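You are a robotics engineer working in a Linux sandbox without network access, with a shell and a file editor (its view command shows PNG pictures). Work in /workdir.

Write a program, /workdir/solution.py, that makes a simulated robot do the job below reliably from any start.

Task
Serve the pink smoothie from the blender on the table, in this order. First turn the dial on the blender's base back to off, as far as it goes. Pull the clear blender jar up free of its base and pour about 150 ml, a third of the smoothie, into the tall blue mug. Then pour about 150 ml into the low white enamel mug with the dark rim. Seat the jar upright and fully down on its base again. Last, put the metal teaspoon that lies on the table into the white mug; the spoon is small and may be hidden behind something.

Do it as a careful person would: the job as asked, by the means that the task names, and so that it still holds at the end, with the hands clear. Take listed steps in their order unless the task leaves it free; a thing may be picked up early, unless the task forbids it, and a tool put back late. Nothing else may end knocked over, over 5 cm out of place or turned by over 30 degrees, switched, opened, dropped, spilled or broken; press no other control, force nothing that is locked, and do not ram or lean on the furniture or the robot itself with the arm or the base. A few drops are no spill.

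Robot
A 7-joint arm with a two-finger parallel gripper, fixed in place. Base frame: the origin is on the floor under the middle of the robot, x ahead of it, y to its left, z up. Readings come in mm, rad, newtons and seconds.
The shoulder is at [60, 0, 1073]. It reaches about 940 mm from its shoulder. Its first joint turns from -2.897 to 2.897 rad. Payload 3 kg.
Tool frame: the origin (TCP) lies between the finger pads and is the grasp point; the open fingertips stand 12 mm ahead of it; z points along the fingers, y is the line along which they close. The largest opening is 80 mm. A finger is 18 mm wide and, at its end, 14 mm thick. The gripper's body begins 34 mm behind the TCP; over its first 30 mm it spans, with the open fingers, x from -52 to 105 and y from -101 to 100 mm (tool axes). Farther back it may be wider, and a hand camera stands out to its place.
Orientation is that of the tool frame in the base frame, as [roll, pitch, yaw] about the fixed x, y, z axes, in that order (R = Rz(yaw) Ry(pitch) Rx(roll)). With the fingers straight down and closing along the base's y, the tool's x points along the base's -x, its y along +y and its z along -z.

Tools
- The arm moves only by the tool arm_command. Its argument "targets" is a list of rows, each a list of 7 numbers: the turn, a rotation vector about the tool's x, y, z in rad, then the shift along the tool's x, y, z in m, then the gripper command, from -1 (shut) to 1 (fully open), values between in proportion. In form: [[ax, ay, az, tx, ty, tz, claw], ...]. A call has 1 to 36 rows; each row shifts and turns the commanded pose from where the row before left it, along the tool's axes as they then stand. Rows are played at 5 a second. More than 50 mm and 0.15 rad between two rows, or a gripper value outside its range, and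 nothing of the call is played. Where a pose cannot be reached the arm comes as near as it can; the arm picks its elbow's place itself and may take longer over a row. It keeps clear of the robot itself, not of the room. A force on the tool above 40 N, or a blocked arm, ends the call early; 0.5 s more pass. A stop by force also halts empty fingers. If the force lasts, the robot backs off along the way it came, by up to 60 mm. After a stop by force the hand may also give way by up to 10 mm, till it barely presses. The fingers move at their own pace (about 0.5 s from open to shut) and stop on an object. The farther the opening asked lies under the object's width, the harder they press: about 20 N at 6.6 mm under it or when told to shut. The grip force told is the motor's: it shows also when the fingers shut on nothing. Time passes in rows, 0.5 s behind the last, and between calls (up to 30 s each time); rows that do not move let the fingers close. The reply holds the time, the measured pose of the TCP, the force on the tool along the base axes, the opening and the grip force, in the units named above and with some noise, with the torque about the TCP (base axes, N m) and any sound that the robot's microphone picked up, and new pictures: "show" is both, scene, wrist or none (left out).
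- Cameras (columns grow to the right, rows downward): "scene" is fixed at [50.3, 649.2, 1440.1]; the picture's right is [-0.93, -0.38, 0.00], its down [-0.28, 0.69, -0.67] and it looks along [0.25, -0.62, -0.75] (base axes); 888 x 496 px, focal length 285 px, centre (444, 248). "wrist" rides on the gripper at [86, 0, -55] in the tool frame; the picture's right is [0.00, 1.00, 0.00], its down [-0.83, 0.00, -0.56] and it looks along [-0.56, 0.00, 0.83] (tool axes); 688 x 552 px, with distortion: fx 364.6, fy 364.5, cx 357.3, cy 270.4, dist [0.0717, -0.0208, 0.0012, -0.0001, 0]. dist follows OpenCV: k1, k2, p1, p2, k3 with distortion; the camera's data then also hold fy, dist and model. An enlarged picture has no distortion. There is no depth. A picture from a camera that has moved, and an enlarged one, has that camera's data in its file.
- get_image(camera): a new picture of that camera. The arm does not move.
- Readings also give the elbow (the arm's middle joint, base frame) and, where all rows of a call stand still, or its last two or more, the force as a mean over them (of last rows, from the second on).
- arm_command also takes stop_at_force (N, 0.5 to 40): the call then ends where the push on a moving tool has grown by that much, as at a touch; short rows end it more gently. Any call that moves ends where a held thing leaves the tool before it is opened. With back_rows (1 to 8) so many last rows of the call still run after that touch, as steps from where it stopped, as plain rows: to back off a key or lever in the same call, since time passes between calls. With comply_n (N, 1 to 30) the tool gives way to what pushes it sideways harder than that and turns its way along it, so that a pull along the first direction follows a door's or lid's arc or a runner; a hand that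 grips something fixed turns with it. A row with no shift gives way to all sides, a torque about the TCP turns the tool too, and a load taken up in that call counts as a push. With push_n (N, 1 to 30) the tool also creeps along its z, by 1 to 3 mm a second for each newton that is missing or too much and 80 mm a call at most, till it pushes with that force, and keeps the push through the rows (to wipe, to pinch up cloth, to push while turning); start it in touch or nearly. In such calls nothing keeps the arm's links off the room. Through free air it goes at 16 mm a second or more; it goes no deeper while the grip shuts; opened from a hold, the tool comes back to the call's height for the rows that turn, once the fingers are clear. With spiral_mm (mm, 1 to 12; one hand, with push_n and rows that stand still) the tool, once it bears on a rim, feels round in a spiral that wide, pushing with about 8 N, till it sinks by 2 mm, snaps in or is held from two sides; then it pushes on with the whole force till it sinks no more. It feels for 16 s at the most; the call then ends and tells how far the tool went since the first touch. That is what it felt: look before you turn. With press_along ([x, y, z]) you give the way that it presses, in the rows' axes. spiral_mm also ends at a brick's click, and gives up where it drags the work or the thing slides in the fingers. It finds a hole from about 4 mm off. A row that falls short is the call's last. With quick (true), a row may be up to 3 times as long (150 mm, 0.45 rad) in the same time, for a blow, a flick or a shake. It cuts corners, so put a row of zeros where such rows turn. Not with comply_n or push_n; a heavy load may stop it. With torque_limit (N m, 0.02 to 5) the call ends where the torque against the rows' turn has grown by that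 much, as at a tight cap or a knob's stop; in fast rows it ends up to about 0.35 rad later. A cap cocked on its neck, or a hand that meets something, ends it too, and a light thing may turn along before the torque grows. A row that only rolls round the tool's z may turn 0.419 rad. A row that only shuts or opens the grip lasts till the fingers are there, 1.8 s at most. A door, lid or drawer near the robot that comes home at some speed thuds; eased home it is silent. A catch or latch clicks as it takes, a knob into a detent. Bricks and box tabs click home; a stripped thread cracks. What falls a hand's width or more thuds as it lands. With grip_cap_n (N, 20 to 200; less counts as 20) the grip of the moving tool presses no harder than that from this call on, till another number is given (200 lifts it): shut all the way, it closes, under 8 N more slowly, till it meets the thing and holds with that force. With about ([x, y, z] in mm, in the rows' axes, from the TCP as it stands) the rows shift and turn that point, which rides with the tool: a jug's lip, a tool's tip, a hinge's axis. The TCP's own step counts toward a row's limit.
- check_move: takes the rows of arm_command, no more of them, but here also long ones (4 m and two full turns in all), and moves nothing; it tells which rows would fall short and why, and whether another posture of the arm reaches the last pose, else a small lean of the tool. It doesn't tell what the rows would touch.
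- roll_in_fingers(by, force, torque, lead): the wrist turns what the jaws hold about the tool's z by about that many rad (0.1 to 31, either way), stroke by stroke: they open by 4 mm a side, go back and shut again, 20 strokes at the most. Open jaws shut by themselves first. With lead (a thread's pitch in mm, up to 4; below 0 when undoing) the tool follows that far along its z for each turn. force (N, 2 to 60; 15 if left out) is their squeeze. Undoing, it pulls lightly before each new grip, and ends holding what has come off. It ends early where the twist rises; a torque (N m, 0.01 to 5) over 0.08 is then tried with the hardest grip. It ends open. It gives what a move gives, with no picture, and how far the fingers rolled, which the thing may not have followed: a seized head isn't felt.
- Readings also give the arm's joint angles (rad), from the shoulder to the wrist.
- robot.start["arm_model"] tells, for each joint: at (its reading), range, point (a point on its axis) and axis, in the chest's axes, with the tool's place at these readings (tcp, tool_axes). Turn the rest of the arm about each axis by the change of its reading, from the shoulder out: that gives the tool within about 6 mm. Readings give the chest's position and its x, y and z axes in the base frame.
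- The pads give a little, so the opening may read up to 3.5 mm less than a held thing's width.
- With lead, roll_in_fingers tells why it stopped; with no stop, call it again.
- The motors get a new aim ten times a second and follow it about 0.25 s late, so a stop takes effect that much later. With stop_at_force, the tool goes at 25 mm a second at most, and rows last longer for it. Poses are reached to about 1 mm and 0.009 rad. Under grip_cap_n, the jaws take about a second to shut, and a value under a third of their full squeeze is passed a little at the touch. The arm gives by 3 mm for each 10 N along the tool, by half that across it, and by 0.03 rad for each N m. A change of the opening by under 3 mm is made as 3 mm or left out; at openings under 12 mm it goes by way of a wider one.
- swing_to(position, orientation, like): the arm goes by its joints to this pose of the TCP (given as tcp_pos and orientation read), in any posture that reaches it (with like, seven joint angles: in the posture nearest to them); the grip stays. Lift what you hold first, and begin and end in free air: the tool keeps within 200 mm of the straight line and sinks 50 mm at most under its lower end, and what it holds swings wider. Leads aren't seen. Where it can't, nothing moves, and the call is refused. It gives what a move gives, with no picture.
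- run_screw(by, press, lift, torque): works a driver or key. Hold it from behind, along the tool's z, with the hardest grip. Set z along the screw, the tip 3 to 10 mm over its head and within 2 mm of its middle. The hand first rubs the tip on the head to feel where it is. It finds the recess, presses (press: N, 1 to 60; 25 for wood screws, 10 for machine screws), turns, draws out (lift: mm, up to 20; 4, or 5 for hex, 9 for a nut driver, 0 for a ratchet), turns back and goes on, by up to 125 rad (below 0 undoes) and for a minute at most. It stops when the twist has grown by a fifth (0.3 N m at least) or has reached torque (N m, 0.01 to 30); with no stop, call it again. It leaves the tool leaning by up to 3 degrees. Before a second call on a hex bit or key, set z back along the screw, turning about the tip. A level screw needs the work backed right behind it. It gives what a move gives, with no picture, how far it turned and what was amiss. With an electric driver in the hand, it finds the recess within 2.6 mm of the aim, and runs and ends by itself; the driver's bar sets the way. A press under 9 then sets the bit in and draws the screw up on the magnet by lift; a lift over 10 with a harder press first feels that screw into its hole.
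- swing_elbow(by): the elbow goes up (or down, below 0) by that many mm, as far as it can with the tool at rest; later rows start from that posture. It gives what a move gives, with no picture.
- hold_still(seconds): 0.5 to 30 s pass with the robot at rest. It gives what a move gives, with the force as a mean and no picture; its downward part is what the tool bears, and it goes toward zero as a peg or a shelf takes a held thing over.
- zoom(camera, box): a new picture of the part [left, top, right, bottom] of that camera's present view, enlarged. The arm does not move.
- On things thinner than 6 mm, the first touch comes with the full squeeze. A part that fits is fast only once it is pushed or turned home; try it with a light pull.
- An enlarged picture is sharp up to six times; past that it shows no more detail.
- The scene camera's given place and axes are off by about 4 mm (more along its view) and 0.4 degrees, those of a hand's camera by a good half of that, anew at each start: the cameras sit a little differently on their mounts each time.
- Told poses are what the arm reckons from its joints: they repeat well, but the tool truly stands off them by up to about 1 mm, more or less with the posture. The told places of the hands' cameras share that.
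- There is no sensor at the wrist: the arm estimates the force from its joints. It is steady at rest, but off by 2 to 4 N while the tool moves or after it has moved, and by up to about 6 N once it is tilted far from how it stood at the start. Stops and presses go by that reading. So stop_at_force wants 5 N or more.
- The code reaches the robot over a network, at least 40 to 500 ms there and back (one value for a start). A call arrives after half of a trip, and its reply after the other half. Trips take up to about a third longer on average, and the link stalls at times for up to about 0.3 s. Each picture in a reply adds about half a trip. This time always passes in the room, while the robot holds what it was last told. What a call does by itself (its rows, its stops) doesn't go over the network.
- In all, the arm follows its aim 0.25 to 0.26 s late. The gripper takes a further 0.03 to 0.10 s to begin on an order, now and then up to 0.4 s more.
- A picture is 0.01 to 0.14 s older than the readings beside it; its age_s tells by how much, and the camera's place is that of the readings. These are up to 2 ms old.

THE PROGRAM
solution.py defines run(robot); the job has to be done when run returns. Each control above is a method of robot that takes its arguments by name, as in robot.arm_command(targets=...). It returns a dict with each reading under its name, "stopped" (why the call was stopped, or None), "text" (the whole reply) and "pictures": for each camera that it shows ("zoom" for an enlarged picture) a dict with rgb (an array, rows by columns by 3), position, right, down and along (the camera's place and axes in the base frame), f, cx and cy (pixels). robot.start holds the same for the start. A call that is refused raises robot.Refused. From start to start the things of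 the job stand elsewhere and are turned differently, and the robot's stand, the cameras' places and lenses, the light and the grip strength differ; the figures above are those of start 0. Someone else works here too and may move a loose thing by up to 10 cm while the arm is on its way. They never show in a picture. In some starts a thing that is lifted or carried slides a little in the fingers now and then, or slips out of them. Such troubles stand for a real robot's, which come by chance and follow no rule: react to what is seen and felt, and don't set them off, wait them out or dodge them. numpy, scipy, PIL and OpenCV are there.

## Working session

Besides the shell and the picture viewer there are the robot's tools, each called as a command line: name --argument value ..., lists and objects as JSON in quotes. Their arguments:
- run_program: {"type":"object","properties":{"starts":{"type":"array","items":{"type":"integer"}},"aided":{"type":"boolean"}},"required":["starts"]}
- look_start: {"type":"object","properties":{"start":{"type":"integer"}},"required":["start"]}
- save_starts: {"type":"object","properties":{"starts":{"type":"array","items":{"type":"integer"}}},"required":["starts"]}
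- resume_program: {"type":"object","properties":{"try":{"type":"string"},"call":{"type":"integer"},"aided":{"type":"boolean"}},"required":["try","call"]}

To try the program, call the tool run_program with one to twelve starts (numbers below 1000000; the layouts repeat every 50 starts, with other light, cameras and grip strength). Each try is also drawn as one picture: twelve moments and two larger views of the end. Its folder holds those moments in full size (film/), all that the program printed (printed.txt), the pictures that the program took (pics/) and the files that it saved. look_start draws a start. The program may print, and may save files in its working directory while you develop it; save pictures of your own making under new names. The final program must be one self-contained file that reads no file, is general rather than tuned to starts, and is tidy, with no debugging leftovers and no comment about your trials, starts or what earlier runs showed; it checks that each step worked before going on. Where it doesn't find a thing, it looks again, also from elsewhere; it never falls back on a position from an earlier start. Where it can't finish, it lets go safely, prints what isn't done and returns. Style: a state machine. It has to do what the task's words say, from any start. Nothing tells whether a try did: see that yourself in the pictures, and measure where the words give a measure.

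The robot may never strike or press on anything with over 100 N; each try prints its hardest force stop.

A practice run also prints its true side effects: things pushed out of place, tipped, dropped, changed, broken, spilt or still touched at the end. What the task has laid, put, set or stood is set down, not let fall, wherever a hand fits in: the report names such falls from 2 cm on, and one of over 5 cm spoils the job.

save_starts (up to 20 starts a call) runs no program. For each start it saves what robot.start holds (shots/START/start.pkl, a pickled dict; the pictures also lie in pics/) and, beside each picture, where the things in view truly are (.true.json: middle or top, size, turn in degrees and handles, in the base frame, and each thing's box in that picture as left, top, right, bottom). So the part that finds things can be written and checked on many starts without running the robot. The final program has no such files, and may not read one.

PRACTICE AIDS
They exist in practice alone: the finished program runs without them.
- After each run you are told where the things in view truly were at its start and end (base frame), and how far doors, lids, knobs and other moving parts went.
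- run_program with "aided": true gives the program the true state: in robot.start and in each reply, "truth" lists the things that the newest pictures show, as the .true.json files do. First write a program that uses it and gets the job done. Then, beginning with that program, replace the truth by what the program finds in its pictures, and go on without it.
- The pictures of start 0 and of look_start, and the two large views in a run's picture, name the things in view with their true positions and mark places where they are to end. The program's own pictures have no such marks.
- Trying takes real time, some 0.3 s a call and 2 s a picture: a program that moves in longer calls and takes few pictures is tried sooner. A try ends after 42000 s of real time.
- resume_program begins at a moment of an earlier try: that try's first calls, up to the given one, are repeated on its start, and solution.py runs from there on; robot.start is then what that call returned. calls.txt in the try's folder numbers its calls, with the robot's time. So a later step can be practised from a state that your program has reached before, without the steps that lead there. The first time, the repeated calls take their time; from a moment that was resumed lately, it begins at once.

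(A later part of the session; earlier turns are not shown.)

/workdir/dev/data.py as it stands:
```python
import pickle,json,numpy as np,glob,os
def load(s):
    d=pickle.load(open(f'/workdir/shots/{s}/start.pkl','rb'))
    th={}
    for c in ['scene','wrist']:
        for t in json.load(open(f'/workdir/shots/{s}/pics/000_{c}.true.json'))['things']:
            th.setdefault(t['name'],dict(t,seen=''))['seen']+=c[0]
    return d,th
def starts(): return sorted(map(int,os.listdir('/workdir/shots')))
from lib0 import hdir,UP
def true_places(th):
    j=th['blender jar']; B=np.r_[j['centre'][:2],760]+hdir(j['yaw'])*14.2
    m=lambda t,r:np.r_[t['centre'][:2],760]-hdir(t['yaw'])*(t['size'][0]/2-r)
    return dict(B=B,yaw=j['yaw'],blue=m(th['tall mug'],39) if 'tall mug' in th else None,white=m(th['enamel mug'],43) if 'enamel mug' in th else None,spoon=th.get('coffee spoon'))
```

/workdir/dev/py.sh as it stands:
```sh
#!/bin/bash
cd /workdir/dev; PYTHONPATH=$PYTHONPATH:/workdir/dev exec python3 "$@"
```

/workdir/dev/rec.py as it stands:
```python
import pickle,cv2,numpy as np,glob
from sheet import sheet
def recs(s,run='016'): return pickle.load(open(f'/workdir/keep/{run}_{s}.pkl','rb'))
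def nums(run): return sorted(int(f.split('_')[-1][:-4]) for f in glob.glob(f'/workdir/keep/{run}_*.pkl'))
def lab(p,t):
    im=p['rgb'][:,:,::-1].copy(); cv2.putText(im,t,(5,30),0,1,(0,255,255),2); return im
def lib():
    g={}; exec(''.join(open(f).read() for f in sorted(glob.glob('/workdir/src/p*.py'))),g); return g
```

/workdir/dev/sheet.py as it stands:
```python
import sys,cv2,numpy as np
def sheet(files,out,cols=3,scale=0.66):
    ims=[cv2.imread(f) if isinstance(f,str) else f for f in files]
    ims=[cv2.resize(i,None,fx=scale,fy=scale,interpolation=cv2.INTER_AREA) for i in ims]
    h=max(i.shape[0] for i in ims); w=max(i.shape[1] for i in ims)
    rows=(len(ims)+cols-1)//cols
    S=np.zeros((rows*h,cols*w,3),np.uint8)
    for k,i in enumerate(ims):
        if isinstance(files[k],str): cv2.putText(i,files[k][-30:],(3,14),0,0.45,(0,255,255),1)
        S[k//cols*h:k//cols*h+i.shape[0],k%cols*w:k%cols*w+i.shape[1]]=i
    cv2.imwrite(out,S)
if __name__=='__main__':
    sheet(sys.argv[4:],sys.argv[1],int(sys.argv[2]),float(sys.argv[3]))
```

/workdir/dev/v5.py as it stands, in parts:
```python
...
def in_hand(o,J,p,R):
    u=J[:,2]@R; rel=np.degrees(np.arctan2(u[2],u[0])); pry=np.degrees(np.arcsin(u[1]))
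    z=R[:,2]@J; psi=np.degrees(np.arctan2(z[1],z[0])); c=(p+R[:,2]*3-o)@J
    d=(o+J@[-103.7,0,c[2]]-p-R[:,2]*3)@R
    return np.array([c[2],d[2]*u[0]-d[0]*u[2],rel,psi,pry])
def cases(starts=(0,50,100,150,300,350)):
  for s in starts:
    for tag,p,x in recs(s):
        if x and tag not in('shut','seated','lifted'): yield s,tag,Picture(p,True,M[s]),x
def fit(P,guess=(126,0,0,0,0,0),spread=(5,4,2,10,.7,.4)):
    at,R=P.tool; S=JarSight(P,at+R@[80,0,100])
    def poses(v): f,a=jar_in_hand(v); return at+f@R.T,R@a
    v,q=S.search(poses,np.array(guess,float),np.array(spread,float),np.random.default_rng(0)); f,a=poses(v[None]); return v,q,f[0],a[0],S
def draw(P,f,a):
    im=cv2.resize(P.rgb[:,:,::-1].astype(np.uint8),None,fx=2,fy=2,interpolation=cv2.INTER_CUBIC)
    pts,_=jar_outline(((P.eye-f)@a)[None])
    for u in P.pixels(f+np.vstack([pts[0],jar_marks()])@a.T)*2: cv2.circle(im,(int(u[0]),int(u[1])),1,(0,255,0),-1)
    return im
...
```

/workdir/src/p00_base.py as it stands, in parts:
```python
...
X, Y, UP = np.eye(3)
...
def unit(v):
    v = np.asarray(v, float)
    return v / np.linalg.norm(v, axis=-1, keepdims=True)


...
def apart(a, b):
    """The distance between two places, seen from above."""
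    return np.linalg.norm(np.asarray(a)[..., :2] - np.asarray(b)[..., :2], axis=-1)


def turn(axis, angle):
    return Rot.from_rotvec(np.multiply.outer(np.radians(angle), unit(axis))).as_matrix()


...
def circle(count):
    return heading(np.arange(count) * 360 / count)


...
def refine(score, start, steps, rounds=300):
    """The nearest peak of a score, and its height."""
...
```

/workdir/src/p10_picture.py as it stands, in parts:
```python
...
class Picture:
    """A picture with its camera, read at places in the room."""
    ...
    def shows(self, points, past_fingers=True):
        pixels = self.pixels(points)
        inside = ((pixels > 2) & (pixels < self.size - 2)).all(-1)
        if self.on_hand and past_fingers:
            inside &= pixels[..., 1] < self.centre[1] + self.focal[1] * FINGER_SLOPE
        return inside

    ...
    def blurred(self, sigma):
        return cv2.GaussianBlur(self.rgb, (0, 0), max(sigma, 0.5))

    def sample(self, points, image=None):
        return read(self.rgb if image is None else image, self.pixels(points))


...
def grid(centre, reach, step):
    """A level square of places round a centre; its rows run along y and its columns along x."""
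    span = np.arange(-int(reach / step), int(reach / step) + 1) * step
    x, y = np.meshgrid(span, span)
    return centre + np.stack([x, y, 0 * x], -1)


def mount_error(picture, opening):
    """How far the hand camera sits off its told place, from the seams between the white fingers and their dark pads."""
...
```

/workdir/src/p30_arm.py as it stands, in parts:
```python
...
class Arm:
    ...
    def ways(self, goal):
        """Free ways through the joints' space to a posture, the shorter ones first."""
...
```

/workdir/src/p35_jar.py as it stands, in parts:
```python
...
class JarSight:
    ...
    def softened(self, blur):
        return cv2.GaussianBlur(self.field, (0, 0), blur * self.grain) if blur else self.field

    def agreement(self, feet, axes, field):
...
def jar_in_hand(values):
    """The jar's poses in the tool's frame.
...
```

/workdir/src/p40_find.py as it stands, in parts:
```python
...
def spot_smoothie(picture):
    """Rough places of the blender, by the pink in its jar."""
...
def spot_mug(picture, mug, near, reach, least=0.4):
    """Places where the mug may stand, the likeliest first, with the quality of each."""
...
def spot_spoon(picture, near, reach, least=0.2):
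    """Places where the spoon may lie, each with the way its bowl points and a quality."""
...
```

View /workdir/tmp/a.jpg

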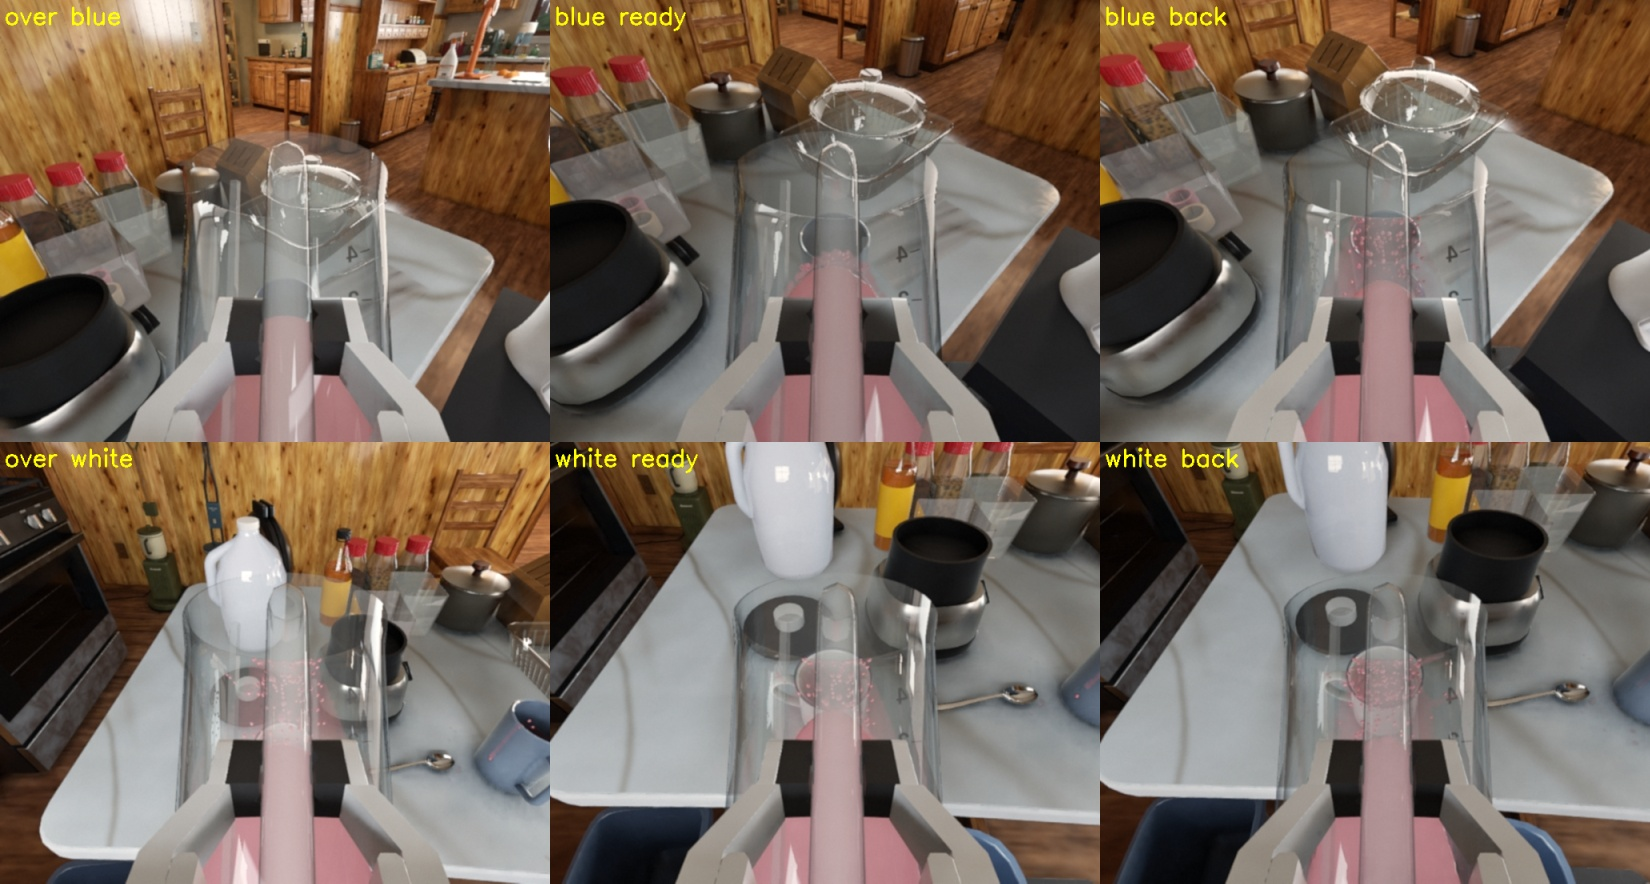

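```bash
cd /workdir/dev; cat > /tmp/t.py <<'E'
from rec import *
ims=[]
for s in (1,4,12):
    R=recs(s,'017')
    ims+=[lab(p,f'{s} {t}') for t,p,x in R if t in('over0z','over65z','over-65z','dialz')]
sheet(ims,'../tmp/a.jpg',4,.62)
print([ (t,p['rgb'].shape) for t,p,x in R])
E
./py.sh /tmp/t.py
```

```text
[('over0', (552, 688, 3)), ('over0z', (548, 688, 3)), ('over-65', (552, 688, 3)), ('over-65z', (548, 688, 3)), ('over65', (552, 688, 3)), ('over65z', (548, 688, 3)), ('dial', (552, 688, 3)), ('dialz', (548, 688, 3)), ('dialB', (548, 688, 3)), ('blue', (552, 688, 3)), ('bluez', (548, 688, 3)), ('spoon', (552, 688, 3)), ('spoonz', (548, 688, 3)), ('white', (552, 688, 3)), ('whitez', (548, 688, 3)), ('side', (552, 688, 3)), ('sidez', (548, 688, 3)), ('scene', (496, 888, 3))]
```

View /workdir/tmp/a.jpg

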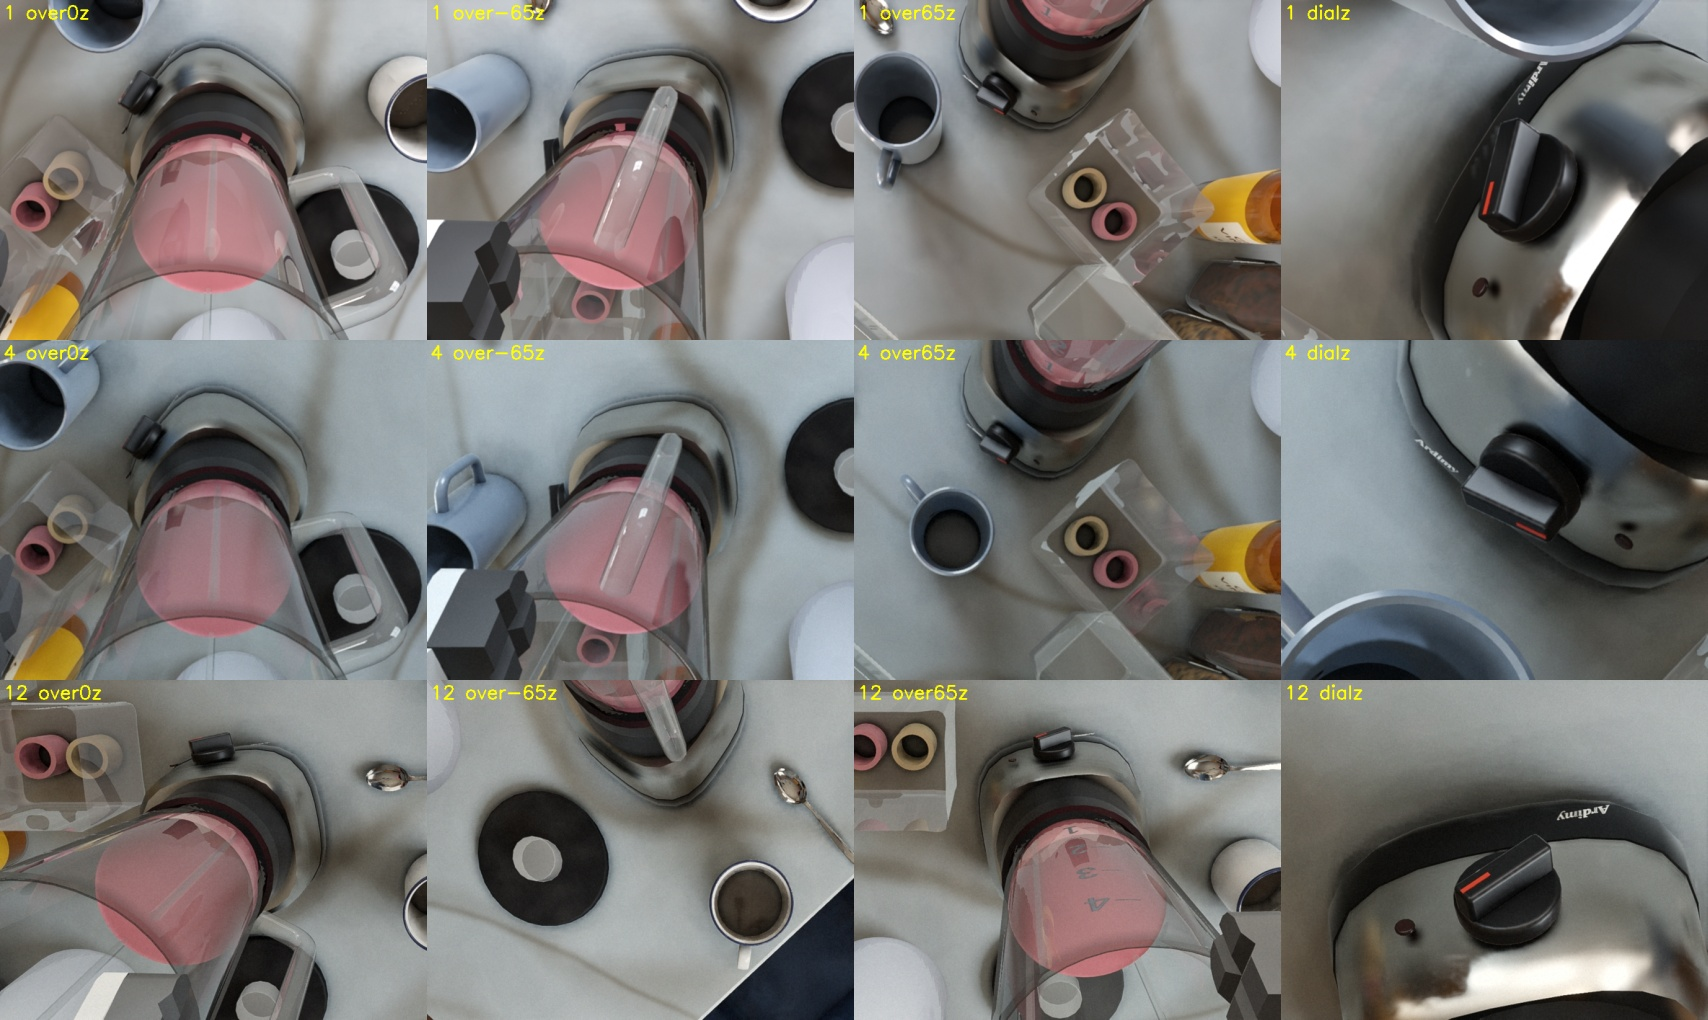

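```bash
cd /workdir/dev; cat > v6.py <<'E'
from rec import *
import time
globals().update(lib())
from data import true_places
np.set_printoptions(suppress=True,precision=1,linewidth=200)
for s in nums('017'):
    D={t:(p,T) for t,p,T in recs(s,'017')}; L=true_places(D['over0'][1]); E=mount_error(Picture(D['over0'][0]),80)
    c=np.r_[L['spoon']['centre'][:2],760]
    o=f'{s:2d}'
    for t in ('over0','over-65','over65'):
        P=Picture(D[t][0],True,E); o+='\n   '; t0=time.time()
        f=spot_smoothie(P); o+=' B '+' '.join(f'{apart(a,L["B"]):.0f}/{q:.2f}' for a,q in f)
        for mug in (Mug('blue',125,39),Mug('white',79,43)):
            f=spot_mug(P,mug,L['B'],480,.25); o+=f' | {mug.name} {int(P.shows(L[mug.name]+UP*mug.height))} '+' '.join(f'{apart(a,L[mug.name]):.0f}/{q:.2f}' for a,q in f)
        t1=time.time()
        f=spot_spoon(P,L['B']+unit(-L['B']*[1,1,0])*100,380); o+=f' | spoon {int(P.shows(c))} '+' '.join(f'{apart(a,c):.0f}/{q:.2f}' for a,w,q in f)
        o+=f'  {t1-t0:.1f}s {time.time()-t1:.1f}s'
    print(o)
E
./py.sh v6.py
cat > /tmp/t.py <<'E'
from rec import *
ims=[]
for s in nums('017'):
    R=recs(s,'017')
    ims+=[lab(p,f'{s}') for t,p,x in R if t in('bluez','whitez')]
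sheet(ims,'../tmp/a.jpg',6,.38)
E
./py.sh /tmp/t.py
```

```text
 1
    B 15/1.12 | blue 1 2/0.95 253/0.46 249/0.44 | white 1 1/0.47 | spoon 1 6/0.88 573/0.50 471/0.47  1.1s 3.8s
    B 27/1.07 | blue 1 1/0.91 532/0.61 293/0.46 | white 1 2/0.45 | spoon 1 2/0.82 389/0.54 200/0.41  1.1s 3.7s
    B  | blue 1 3/0.97 | white 0  | spoon 0 243/0.52 366/0.52 383/0.50  0.9s 3.7s
 2
    B 18/1.06 | blue 1 2/0.96 150/0.47 125/0.45 | white 1  | spoon 1 6/0.68 264/0.48 300/0.46  1.0s 3.7s
    B 32/1.01 | blue 1 3/0.95 529/0.62 194/0.55 | white 1 4/0.43 | spoon 1 9/0.66 469/0.57 93/0.54  1.1s 3.6s
    B  | blue 1 2/0.77 49/0.53 | white 0  | spoon 0 362/0.46 287/0.44 180/0.43  1.0s 3.7s
 3
    B 18/1.12 | blue 1 3/0.88 329/0.45 318/0.40 | white 1 3/0.42 | spoon 1 3/0.85 215/0.52 470/0.47  1.0s 3.7s
    B 27/1.03 | blue 0 622/0.57 375/0.52 580/0.51 | white 1 2/0.41 | spoon 1 2/0.71 305/0.53 267/0.44  1.1s 3.7s
    B  | blue 1 1/0.99 | white 0  | spoon 1 3/0.74 371/0.62 350/0.55  0.9s 3.7s
 4
    B 23/1.09 | blue 1 4/0.88 339/0.53 334/0.48 | white 0  | spoon 1 11/0.77 430/0.56 331/0.39  1.0s 3.7s
    B 32/1.02 | blue 0 593/0.68 553/0.62 377/0.51 | white 1 6/0.46 | spoon 1 12/0.74 341/0.48 209/0.42  1.0s 3.5s
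    B  | blue 1 3/0.96 | white 0  | spoon 1 417/0.53 9/0.52 387/0.48  0.9s 3.5s
 5
    B 24/1.04 | blue 1 4/0.98 83/0.45 121/0.37 | white 0  | spoon 1 7/0.81 194/0.53 306/0.47  0.9s 3.6s
    B 20/0.96 | blue 1 5/0.94 62/0.47 405/0.47 | white 1 3/0.45 | spoon 1 4/0.80 272/0.54 183/0.47  1.0s 3.7s
    B  | blue 0 65/0.40 15/0.35 | white 0  | spoon 0 401/0.44 204/0.44 426/0.42  1.0s 3.6s
 7
    B 19/1.10 | blue 1 2/0.98 346/0.50 416/0.46 | white 0  | spoon 1 6/0.79 365/0.57 515/0.55  1.0s 3.6s
    B 18/1.12 545/0.63 | blue 0 635/0.65 590/0.50 545/0.48 | white 1 2/0.51 | spoon 1 2/0.80 403/0.61 451/0.53  1.0s 3.5s
    B  | blue 1 2/0.99 | white 0  | spoon 0 407/0.55 348/0.54 523/0.53  0.9s 3.7s
11
    B 26/1.10 430/0.47 | blue 1 3/0.98 220/0.52 146/0.50 | white 0  | spoon 1 6/0.83 97/0.54 419/0.49  1.0s 3.6s
    B  | blue 1 3/0.96 502/0.62 450/0.53 | white 1 6/0.46 | spoon 1 5/0.84 374/0.51 80/0.49  1.0s 3.6s
    B 22/1.14 | blue 1 2/0.98 50/0.30 | white 0  | spoon 0 409/0.53 531/0.50 322/0.48  1.0s 3.6s
12
    B 18/1.13 | blue 1 4/0.96 74/0.56 82/0.51 | white 1  | spoon 1 7/0.84 187/0.56 485/0.53  1.0s 3.8s
    B 613/0.63 | blue 1 2/0.75 374/0.54 380/0.51 | white 1 5/0.45 | spoon 1 7/0.83 225/0.47 128/0.45  1.0s 3.6s
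    B 26/1.12 | blue 1 2/1.00 74/0.56 49/0.40 | white 0 259/0.31 | spoon 1 11/0.74 366/0.51 314/0.49  1.0s 3.6s
13
    B 24/0.99 | blue 1 1/0.93 373/0.49 371/0.48 | white 0  | spoon 1 9/0.56 422/0.54 538/0.45  0.9s 3.6s
    B 629/0.80 | blue 0 544/0.72 474/0.53 352/0.47 | white 1 4/0.50 | spoon 1 7/0.62 305/0.51 81/0.44  1.0s 3.3s
    B 22/1.08 | blue 1 2/0.97 248/0.50 259/0.40 | white 0  | spoon 1 14/0.49 341/0.45 508/0.44  1.0s 3.5s
19
    B 8/1.14 | blue 1 6/0.86 245/0.47 236/0.46 | white 1 1/0.49 | spoon 1 7/0.80 359/0.47 393/0.44  0.9s 3.5s
    B 27/1.07 | blue 1 3/0.96 548/0.62 445/0.45 | white 1 2/0.42 | spoon 1 6/0.78 280/0.53 428/0.51  1.1s 3.5s
    B  | blue 1 4/0.98 | white 0  | spoon 0 394/0.53 512/0.47 249/0.42  0.9s 3.5s
22
    B 18/1.12 | blue 1 1/0.94 340/0.53 338/0.53 | white 0  | spoon 1 2/0.73 377/0.51 222/0.47  1.0s 3.5s
    B 27/1.07 | blue 0 388/0.64 379/0.54 499/0.46 | white 1 1/0.41 | spoon 1 1/0.77 120/0.46 195/0.42  1.0s 3.5s
    B  | blue 1 1/0.95 | white 0  | spoon 0 470/0.50 326/0.47 282/0.44  0.9s 3.7s
29
    B 23/1.06 | blue 1 1/0.94 447/0.59 282/0.50 | white 1 4/0.50 | spoon 1 4/0.71 481/0.49 323/0.48  1.1s 3.8s
    B 27/1.01 | blue 1 2/0.94 570/0.65 473/0.49 | white 1 4/0.49 | spoon 1 6/0.67 410/0.54 208/0.43  1.0s 3.7s
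    B  | blue 1 1/0.92 | white 0  | spoon 0 320/0.51 377/0.47 508/0.45  0.9s 3.9s
```

View /workdir/tmp/a.jpg

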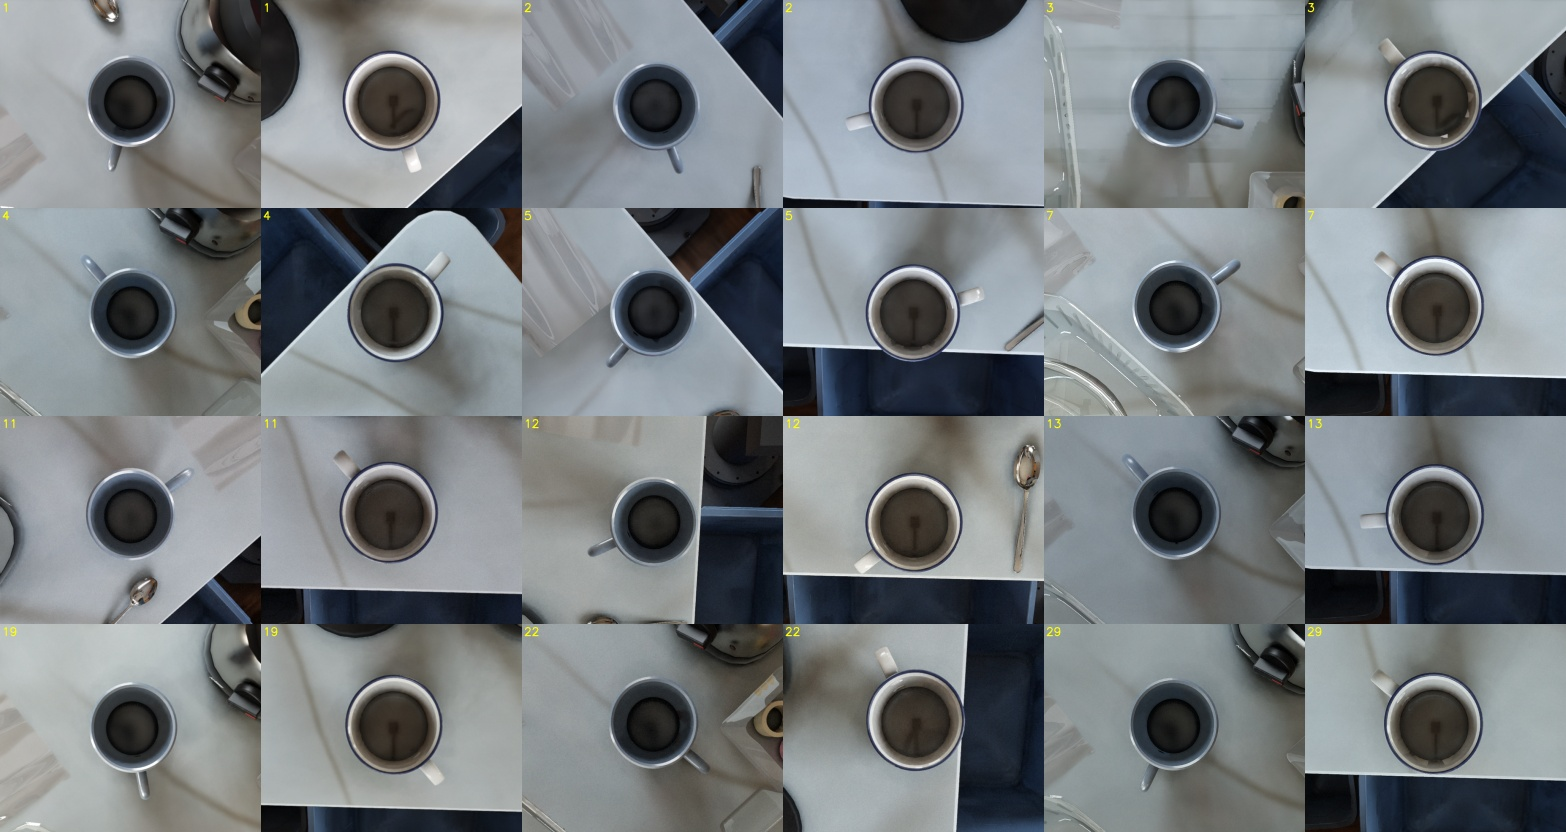

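```bash
cd /workdir/dev; cat > /tmp/t.py <<'E'
from rec import *
globals().update(lib())
from data import true_places
np.set_printoptions(suppress=True,precision=0,linewidth=220)
ims=[]
for name,h in (('white',80),('blue',125)):
  for s in (1,2,7,12):
    D={t:(p,T) for t,p,T in recs(s,'017')}; L=true_places(D[name+'z'][1]); E=mount_error(Picture(D['over0'][0]),80)
    P=Picture(D[name+'z'][0],True,E); col=P.blurred(1); ways=circle(64)
    def sc(v):
        c=np.r_[v[:2],760+h]; return np.sqrt(np.abs(P.sample(c+ways*(v[2]-.4),col)-P.sample(c+ways*(v[2]+.4),col)).sum(-1)).mean()
    v,q=max((refine(sc,[*(L[name][:2]+d),r],[1,1,1]) for r in (36,39,41,43) for d in product((-2,0,2),repeat=2)),key=lambda f:f[1])
    rs=np.arange(30,48,1.); c=np.r_[v[:2],760+h]
    pr=np.median(P.sample(c+ways[:,None]*rs[:,None],col),0)
    print(name,s,(v-np.r_[L[name][:2],0]).round(1).tolist(),'eye',(P.eye-c).round()); 
    if s in(1,12): print(rs); print(pr.T)
    th=D[name+'z'][1]['tall mug' if name=='blue' else 'enamel mug']['yaw']
    g=grid(np.zeros(3),45,.25)+X*45; ims.append(P.sample(c-UP*15+g@turn(UP,th).T)[::-1,:,::-1].astype(np.uint8))
sheet(ims,'../tmp/a.jpg',4,1)
E
./py.sh /tmp/t.py
```

```text
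white 1 [-0.3, 0.6, 41.2] eye [ -1.  -1. 277.]
[30. 31. 32. 33. 34. 35. 36. 37. 38. 39. 40. 41. 42. 43. 44. 45. 46. 47.]
[[ 41.  70.  86.  95. 103. 112. 125. 139. 159. 208. 223. 174.  64.  56. 142. 169. 170. 171.]
 [ 35.  61.  75.  84.  92. 101. 113. 129. 150. 203. 218. 171.  68.  61. 147. 176. 177. 177.]
 [ 31.  52.  65.  73.  82.  90. 101. 118. 141. 199. 215. 176.  96.  90. 158. 181. 181. 181.]]
white 2 [-0.3, 0.1, 41.3] eye [  3.   2. 286.]
white 7 [1.8, -1.1, 41.3] eye [ -2.   5. 278.]
white 12 [1.4, 2.0, 41.2] eye [  0.  -4. 278.]
[30. 31. 32. 33. 34. 35. 36. 37. 38. 39. 40. 41. 42. 43. 44. 45. 46. 47.]
[[ 40.  59.  75.  85.  96. 106. 125. 144. 160. 208. 213. 166.  62.  55. 128. 156. 156. 157.]
 [ 36.  53.  67.  76.  88.  98. 116. 137. 153. 204. 209. 164.  67.  59. 134. 163. 163. 164.]
 [ 31.  44.  57.  65.  76.  86. 101. 124. 143. 195. 203. 163.  90.  84. 142. 162. 163. 164.]]
blue 1 [0.5, -0.7, 38.0] eye [  0.  -1. 277.]
[30. 31. 32. 33. 34. 35. 36. 37. 38. 39. 40. 41. 42. 43. 44. 45. 46. 47.]
[[ 49.  50.  54.  61.  71.  79. 123. 137. 137. 150. 152. 150. 152. 153. 153. 153. 152. 153.]
 [ 53.  55.  59.  68.  79.  87. 132. 145. 146. 162. 162. 156. 157. 158. 159. 159. 159. 161.]
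 [ 58.  60.  65.  76.  88.  98. 145. 159. 159. 177. 170. 160. 160. 161. 163. 164. 163. 162.]]
blue 2 [0.3, 1.4, 35.8] eye [ -2.  -5. 285.]
blue 7 [1.0, 0.3, 38.0] eye [ -4.   2. 279.]
blue 12 [1.6, -0.9, 35.7] eye [ -4.   1. 278.]
[30. 31. 32. 33. 34. 35. 36. 37. 38. 39. 40. 41. 42. 43. 44. 45. 46. 47.]
[[ 40.  40.  44.  51.  61.  67. 119. 132. 135. 143. 139. 141. 142. 142. 142. 142. 143. 144.]
 [ 44.  46.  49.  57.  68.  76. 127. 141. 144. 155. 147. 148. 148. 148. 148. 148. 149. 149.]
 [ 49.  51.  55.  63.  74.  83. 134. 149. 151. 163. 151. 148. 148. 147. 147. 147. 148. 148.]]
```

View /workdir/tmp/a.jpg

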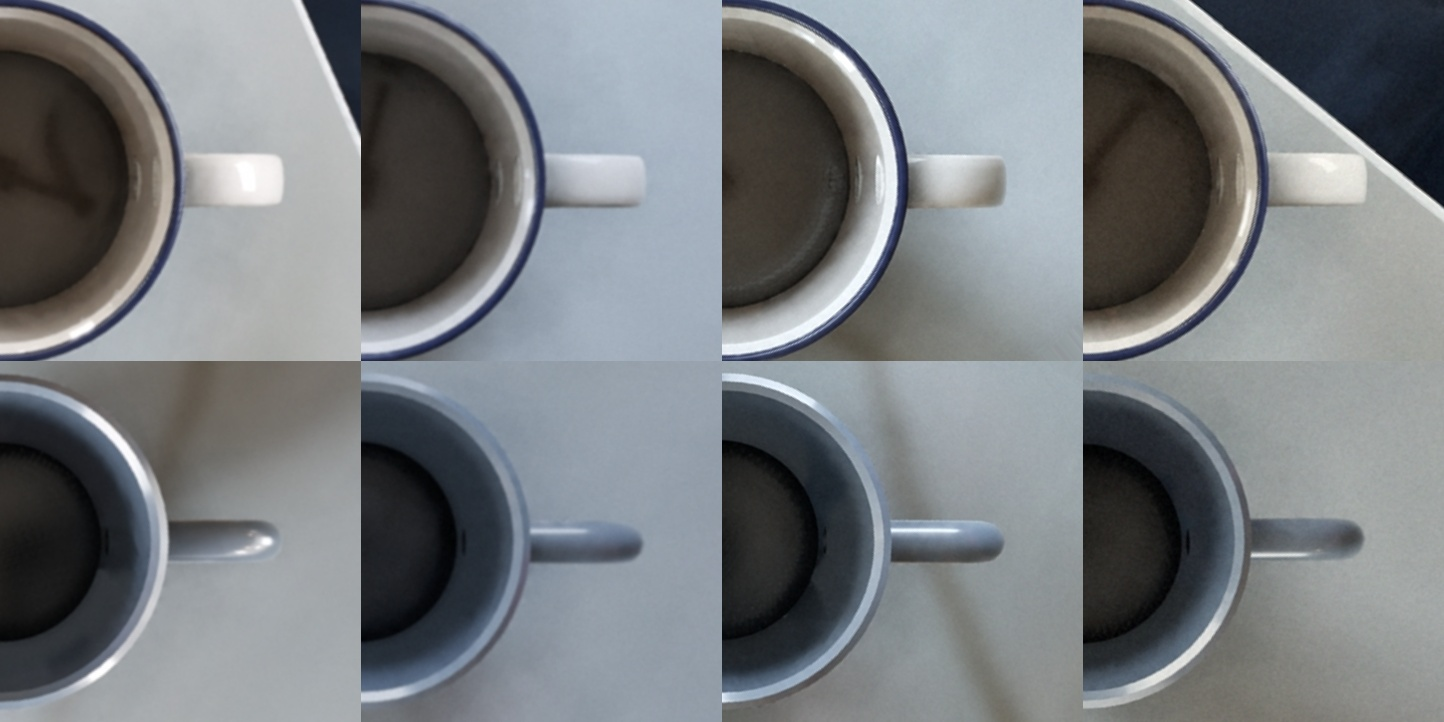

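```bash
cd /workdir/dev; cat > v7.py <<'E'
from v5 import *
C=[(s,tag,P,x) for s,tag,P,x in cases((0,50,150,250,300,350)) if tag in('over blue','blue ready','blue back','white ready','white end','over white','above seat')]
print(len(C))
F=[]
for s,tag,P,x in C:
    v,q,f,a,S=fit(P); F.append([v,S,P,x])
def pose(P,v):
    at,R=P.tool; f,a=jar_in_hand(v[None]); return at+f@R.T,R@a
keys=list(G['MODEL']); 
def total(m,blur):
    G['MODEL'].update(zip(keys,m)); return np.mean([S.agreement(*pose(P,v),S.fld if blur else S.field)[0] for v,S,P,x in F])
for f in F: f[1].fld=f[1].softened(1)
m=np.array([G['MODEL'][k] for k in keys])
for it in range(4):
    E=np.array([in_hand(*[z[0] for z in pose(P,v)],*P.tool)-in_hand(*x) for v,S,P,x in F]); print('err mean',E.mean(0).round(2).tolist(),'sd',E.std(0).round(2).tolist())
    m,q=refine(lambda m:total(m,it<1),m,np.ones(len(m))*.8,400); print(dict(zip(keys,m.round(1))),q); total(m,0)
    for f in F:
        v,S,P,x=f; f[0],_=refine(lambda v:S.agreement(*pose(P,v),S.field)[0],v,[.5,.5,.3,.5,.2,.2],300)
for (s,tag,_,_),(v,S,P,x) in zip(C,F):
    f,a=pose(P,v); print(s,tag.ljust(12),v,'tilt err %.2f'%np.degrees(np.arccos(a[0][2,2])-np.arccos(x[1][2,2])),'%.2f'%S.agreement(f,a,S.field)[0])
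ims=[draw(F[k][2],*[z[0] for z in pose(F[k][2],F[k][0])])[280:800,400:1040] for k in (1,9,17,25)]
sheet(ims,'../tmp/a.jpg',2,1.1)
E
time ./py.sh v7.py
```

```text
41
err mean [0.34, -0.54, 0.24, 1.18, -0.2] sd [2.87, 4.08, 6.16, 4.72, 0.79]
{'rim_r': np.float64(72.6), 'rim_z': np.float64(223.1), 'wall': np.float64(-0.2), 'bar': np.float64(7.4), 'cap_x': np.float64(-96.4), 'cap_z': np.float64(191.8), 'mark_a': np.float64(0.0), 'mark_r': np.float64(0.4), 'mark_z': np.float64(0.1)} 0.5258916670861699
err mean [0.41, -0.55, 0.18, 1.18, -0.16] sd [3.18, 4.05, 6.28, 4.69, 0.78]
{'rim_r': np.float64(72.6), 'rim_z': np.float64(223.1), 'wall': np.float64(-0.2), 'bar': np.float64(7.4), 'cap_x': np.float64(-96.3), 'cap_z': np.float64(191.9), 'mark_a': np.float64(0.0), 'mark_r': np.float64(0.6), 'mark_z': np.float64(0.1)} 0.5978195623667298
err mean [0.42, -0.54, 0.17, 1.16, -0.14] sd [3.18, 4.02, 6.28, 4.69, 0.79]
{'rim_r': np.float64(72.6), 'rim_z': np.float64(223.1), 'wall': np.float64(-0.2), 'bar': np.float64(7.4), 'cap_x': np.float64(-96.2), 'cap_z': np.float64(192.0), 'mark_a': np.float64(-0.0), 'mark_r': np.float64(0.8), 'mark_z': np.float64(0.1)} 0.6005509669898638
err mean [0.45, -0.58, 0.15, 1.13, -0.13] sd [3.2, 4.12, 6.26, 4.7, 0.8]
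{'rim_r': np.float64(72.6), 'rim_z': np.float64(223.1), 'wall': np.float64(-0.2), 'bar': np.float64(7.4), 'cap_x': np.float64(-96.2), 'cap_z': np.float64(192.0), 'mark_a': np.float64(-0.0), 'mark_r': np.float64(0.8), 'mark_z': np.float64(0.1)} 0.60231480082234
0 over blue    [128.9   6.2   1.2  20.1   0.5  -0.2] tilt err -0.06 0.41
0 blue ready   [128.5  10.2  -1.5  20.   -0.1  -0.4] tilt err -0.70 0.50
0 blue back    [131.5   7.5   2.7  19.7   0.4  -0.6] tilt err -1.51 0.54
0 over white   [128.3   9.1  -0.8  21.4  -0.1   0.1] tilt err -0.64 0.48
0 white ready  [129.2   7.6   1.3  21.   -0.5  -0. ] tilt err -0.79 0.46
0 white end    [129.5   1.6  -2.6  22.6  -1.1   1.1] tilt err 2.79 0.38
0 white end    [116.   -3.1  -1.3  23.9  -1.6   0.8] tilt err 22.99 0.31
0 white end    [127.   -0.8   0.1  22.8   1.3  -0.2] tilt err 18.62 0.32
0 above seat   [137.5  -7.9   1.8  -7.9   0.5   0.5] tilt err -23.75 0.31
50 over blue    [130.4  -0.1   0.1  -1.   -0.1  -0. ] tilt err -1.19 0.77
50 blue ready   [128.9  -0.2  -0.8  -1.   -0.2  -0.1] tilt err -0.68 0.83
50 blue back    [131.4   0.3   0.6  -0.9  -0.3  -0.1] tilt err -1.68 0.82
50 over white   [129.6  -0.7   0.1   0.1   0.3  -0.5] tilt err -1.08 0.49
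50 white ready  [129.3   0.1  -0.8  -0.8  -0.7  -0.4] tilt err -0.79 0.64
50 white end    [128.8  -0.4  -0.7  -0.7  -0.5  -0. ] tilt err -0.56 0.70
50 white end    [128.7  -0.4  -0.9  -0.7  -0.5  -0.1] tilt err -0.38 0.69
50 above seat   [127.7   0.4  -2.4  -1.1  -0.3   0.1] tilt err -0.52 0.51
150 over blue    [125.2  -0.   -1.   -0.4   0.3   0.1] tilt err -0.40 0.67
150 blue ready   [125.8  -0.   -0.5  -0.7   0.7  -0.1] tilt err -0.87 0.73
150 blue back    [125.3  -0.1  -0.9  -0.5   0.4   0.1] tilt err -0.48 0.79
150 over white   [126.   -0.3  -0.1   0.8   0.5  -0.4] tilt err -0.77 0.51
150 white ready  [126.5   0.2  -0.2  -0.2  -0.2  -0.2] tilt err -0.97 0.59
150 white end    [125.4  -0.   -0.9  -0.4   0.3  -0.2] tilt err -0.26 0.55
150 white end    [125.    0.2  -1.4  -0.4   0.3  -0.2] tilt err -0.37 0.59
150 above seat   [125.1  -0.9  -0.3  -0.6   0.6  -0. ] tilt err -0.43 0.59
300 over blue    [125.    0.3  -1.2  -1.6   0.5  -0.1] tilt err 0.00 0.66
300 blue ready   [125.4  -0.1  -0.5  -1.5   0.5  -0. ] tilt err -0.26 0.79
300 blue back    [125.3   0.5  -1.3  -1.7   0.7  -0. ] tilt err -0.08 0.84
300 over white   [125.3   0.2  -0.9  -0.4   1.   -0.4] tilt err -0.25 0.48
300 white ready  [125.4   0.4  -1.   -1.3   0.   -0.1] tilt err -0.18 0.60
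300 white end    [125.2   0.2  -1.1  -1.5   0.5  -0.2] tilt err -0.10 0.63
300 white end    [125.1   0.3  -1.2  -1.4   0.3  -0.1] tilt err 0.17 0.61
300 above seat   [125.   -0.1  -1.   -1.4   0.4   0. ] tilt err -0.22 0.58
350 over blue    [130.1   0.4   0.5  -1.5   0.1   0. ] tilt err -0.59 0.73
350 blue ready   [128.9  -0.1   0.2  -1.4  -0.1   0.1] tilt err -0.20 0.82
350 blue back    [130.8   0.5   1.1  -1.6  -0.3  -0.6] tilt err -0.88 0.84
350 over white   [127.4   1.3  -2.4  -1.2  -0.7  -0.3] tilt err -0.06 0.56
350 white ready  [129.8   0.5   0.4  -1.3  -0.4  -0.1] tilt err -0.43 0.55
350 white end    [127.5   0.4  -1.4  -1.3  -0.3   0. ] tilt err 0.46 0.67
350 white end    [127.5   0.7  -1.7  -1.4  -0.2  -0. ] tilt err 0.62 0.66
350 above seat   [127.5   0.7  -1.8  -1.7   0.    0. ] tilt err 0.09 0.54
real	1m4.675s
user	1m3.496s
sys	0m1.363s
```

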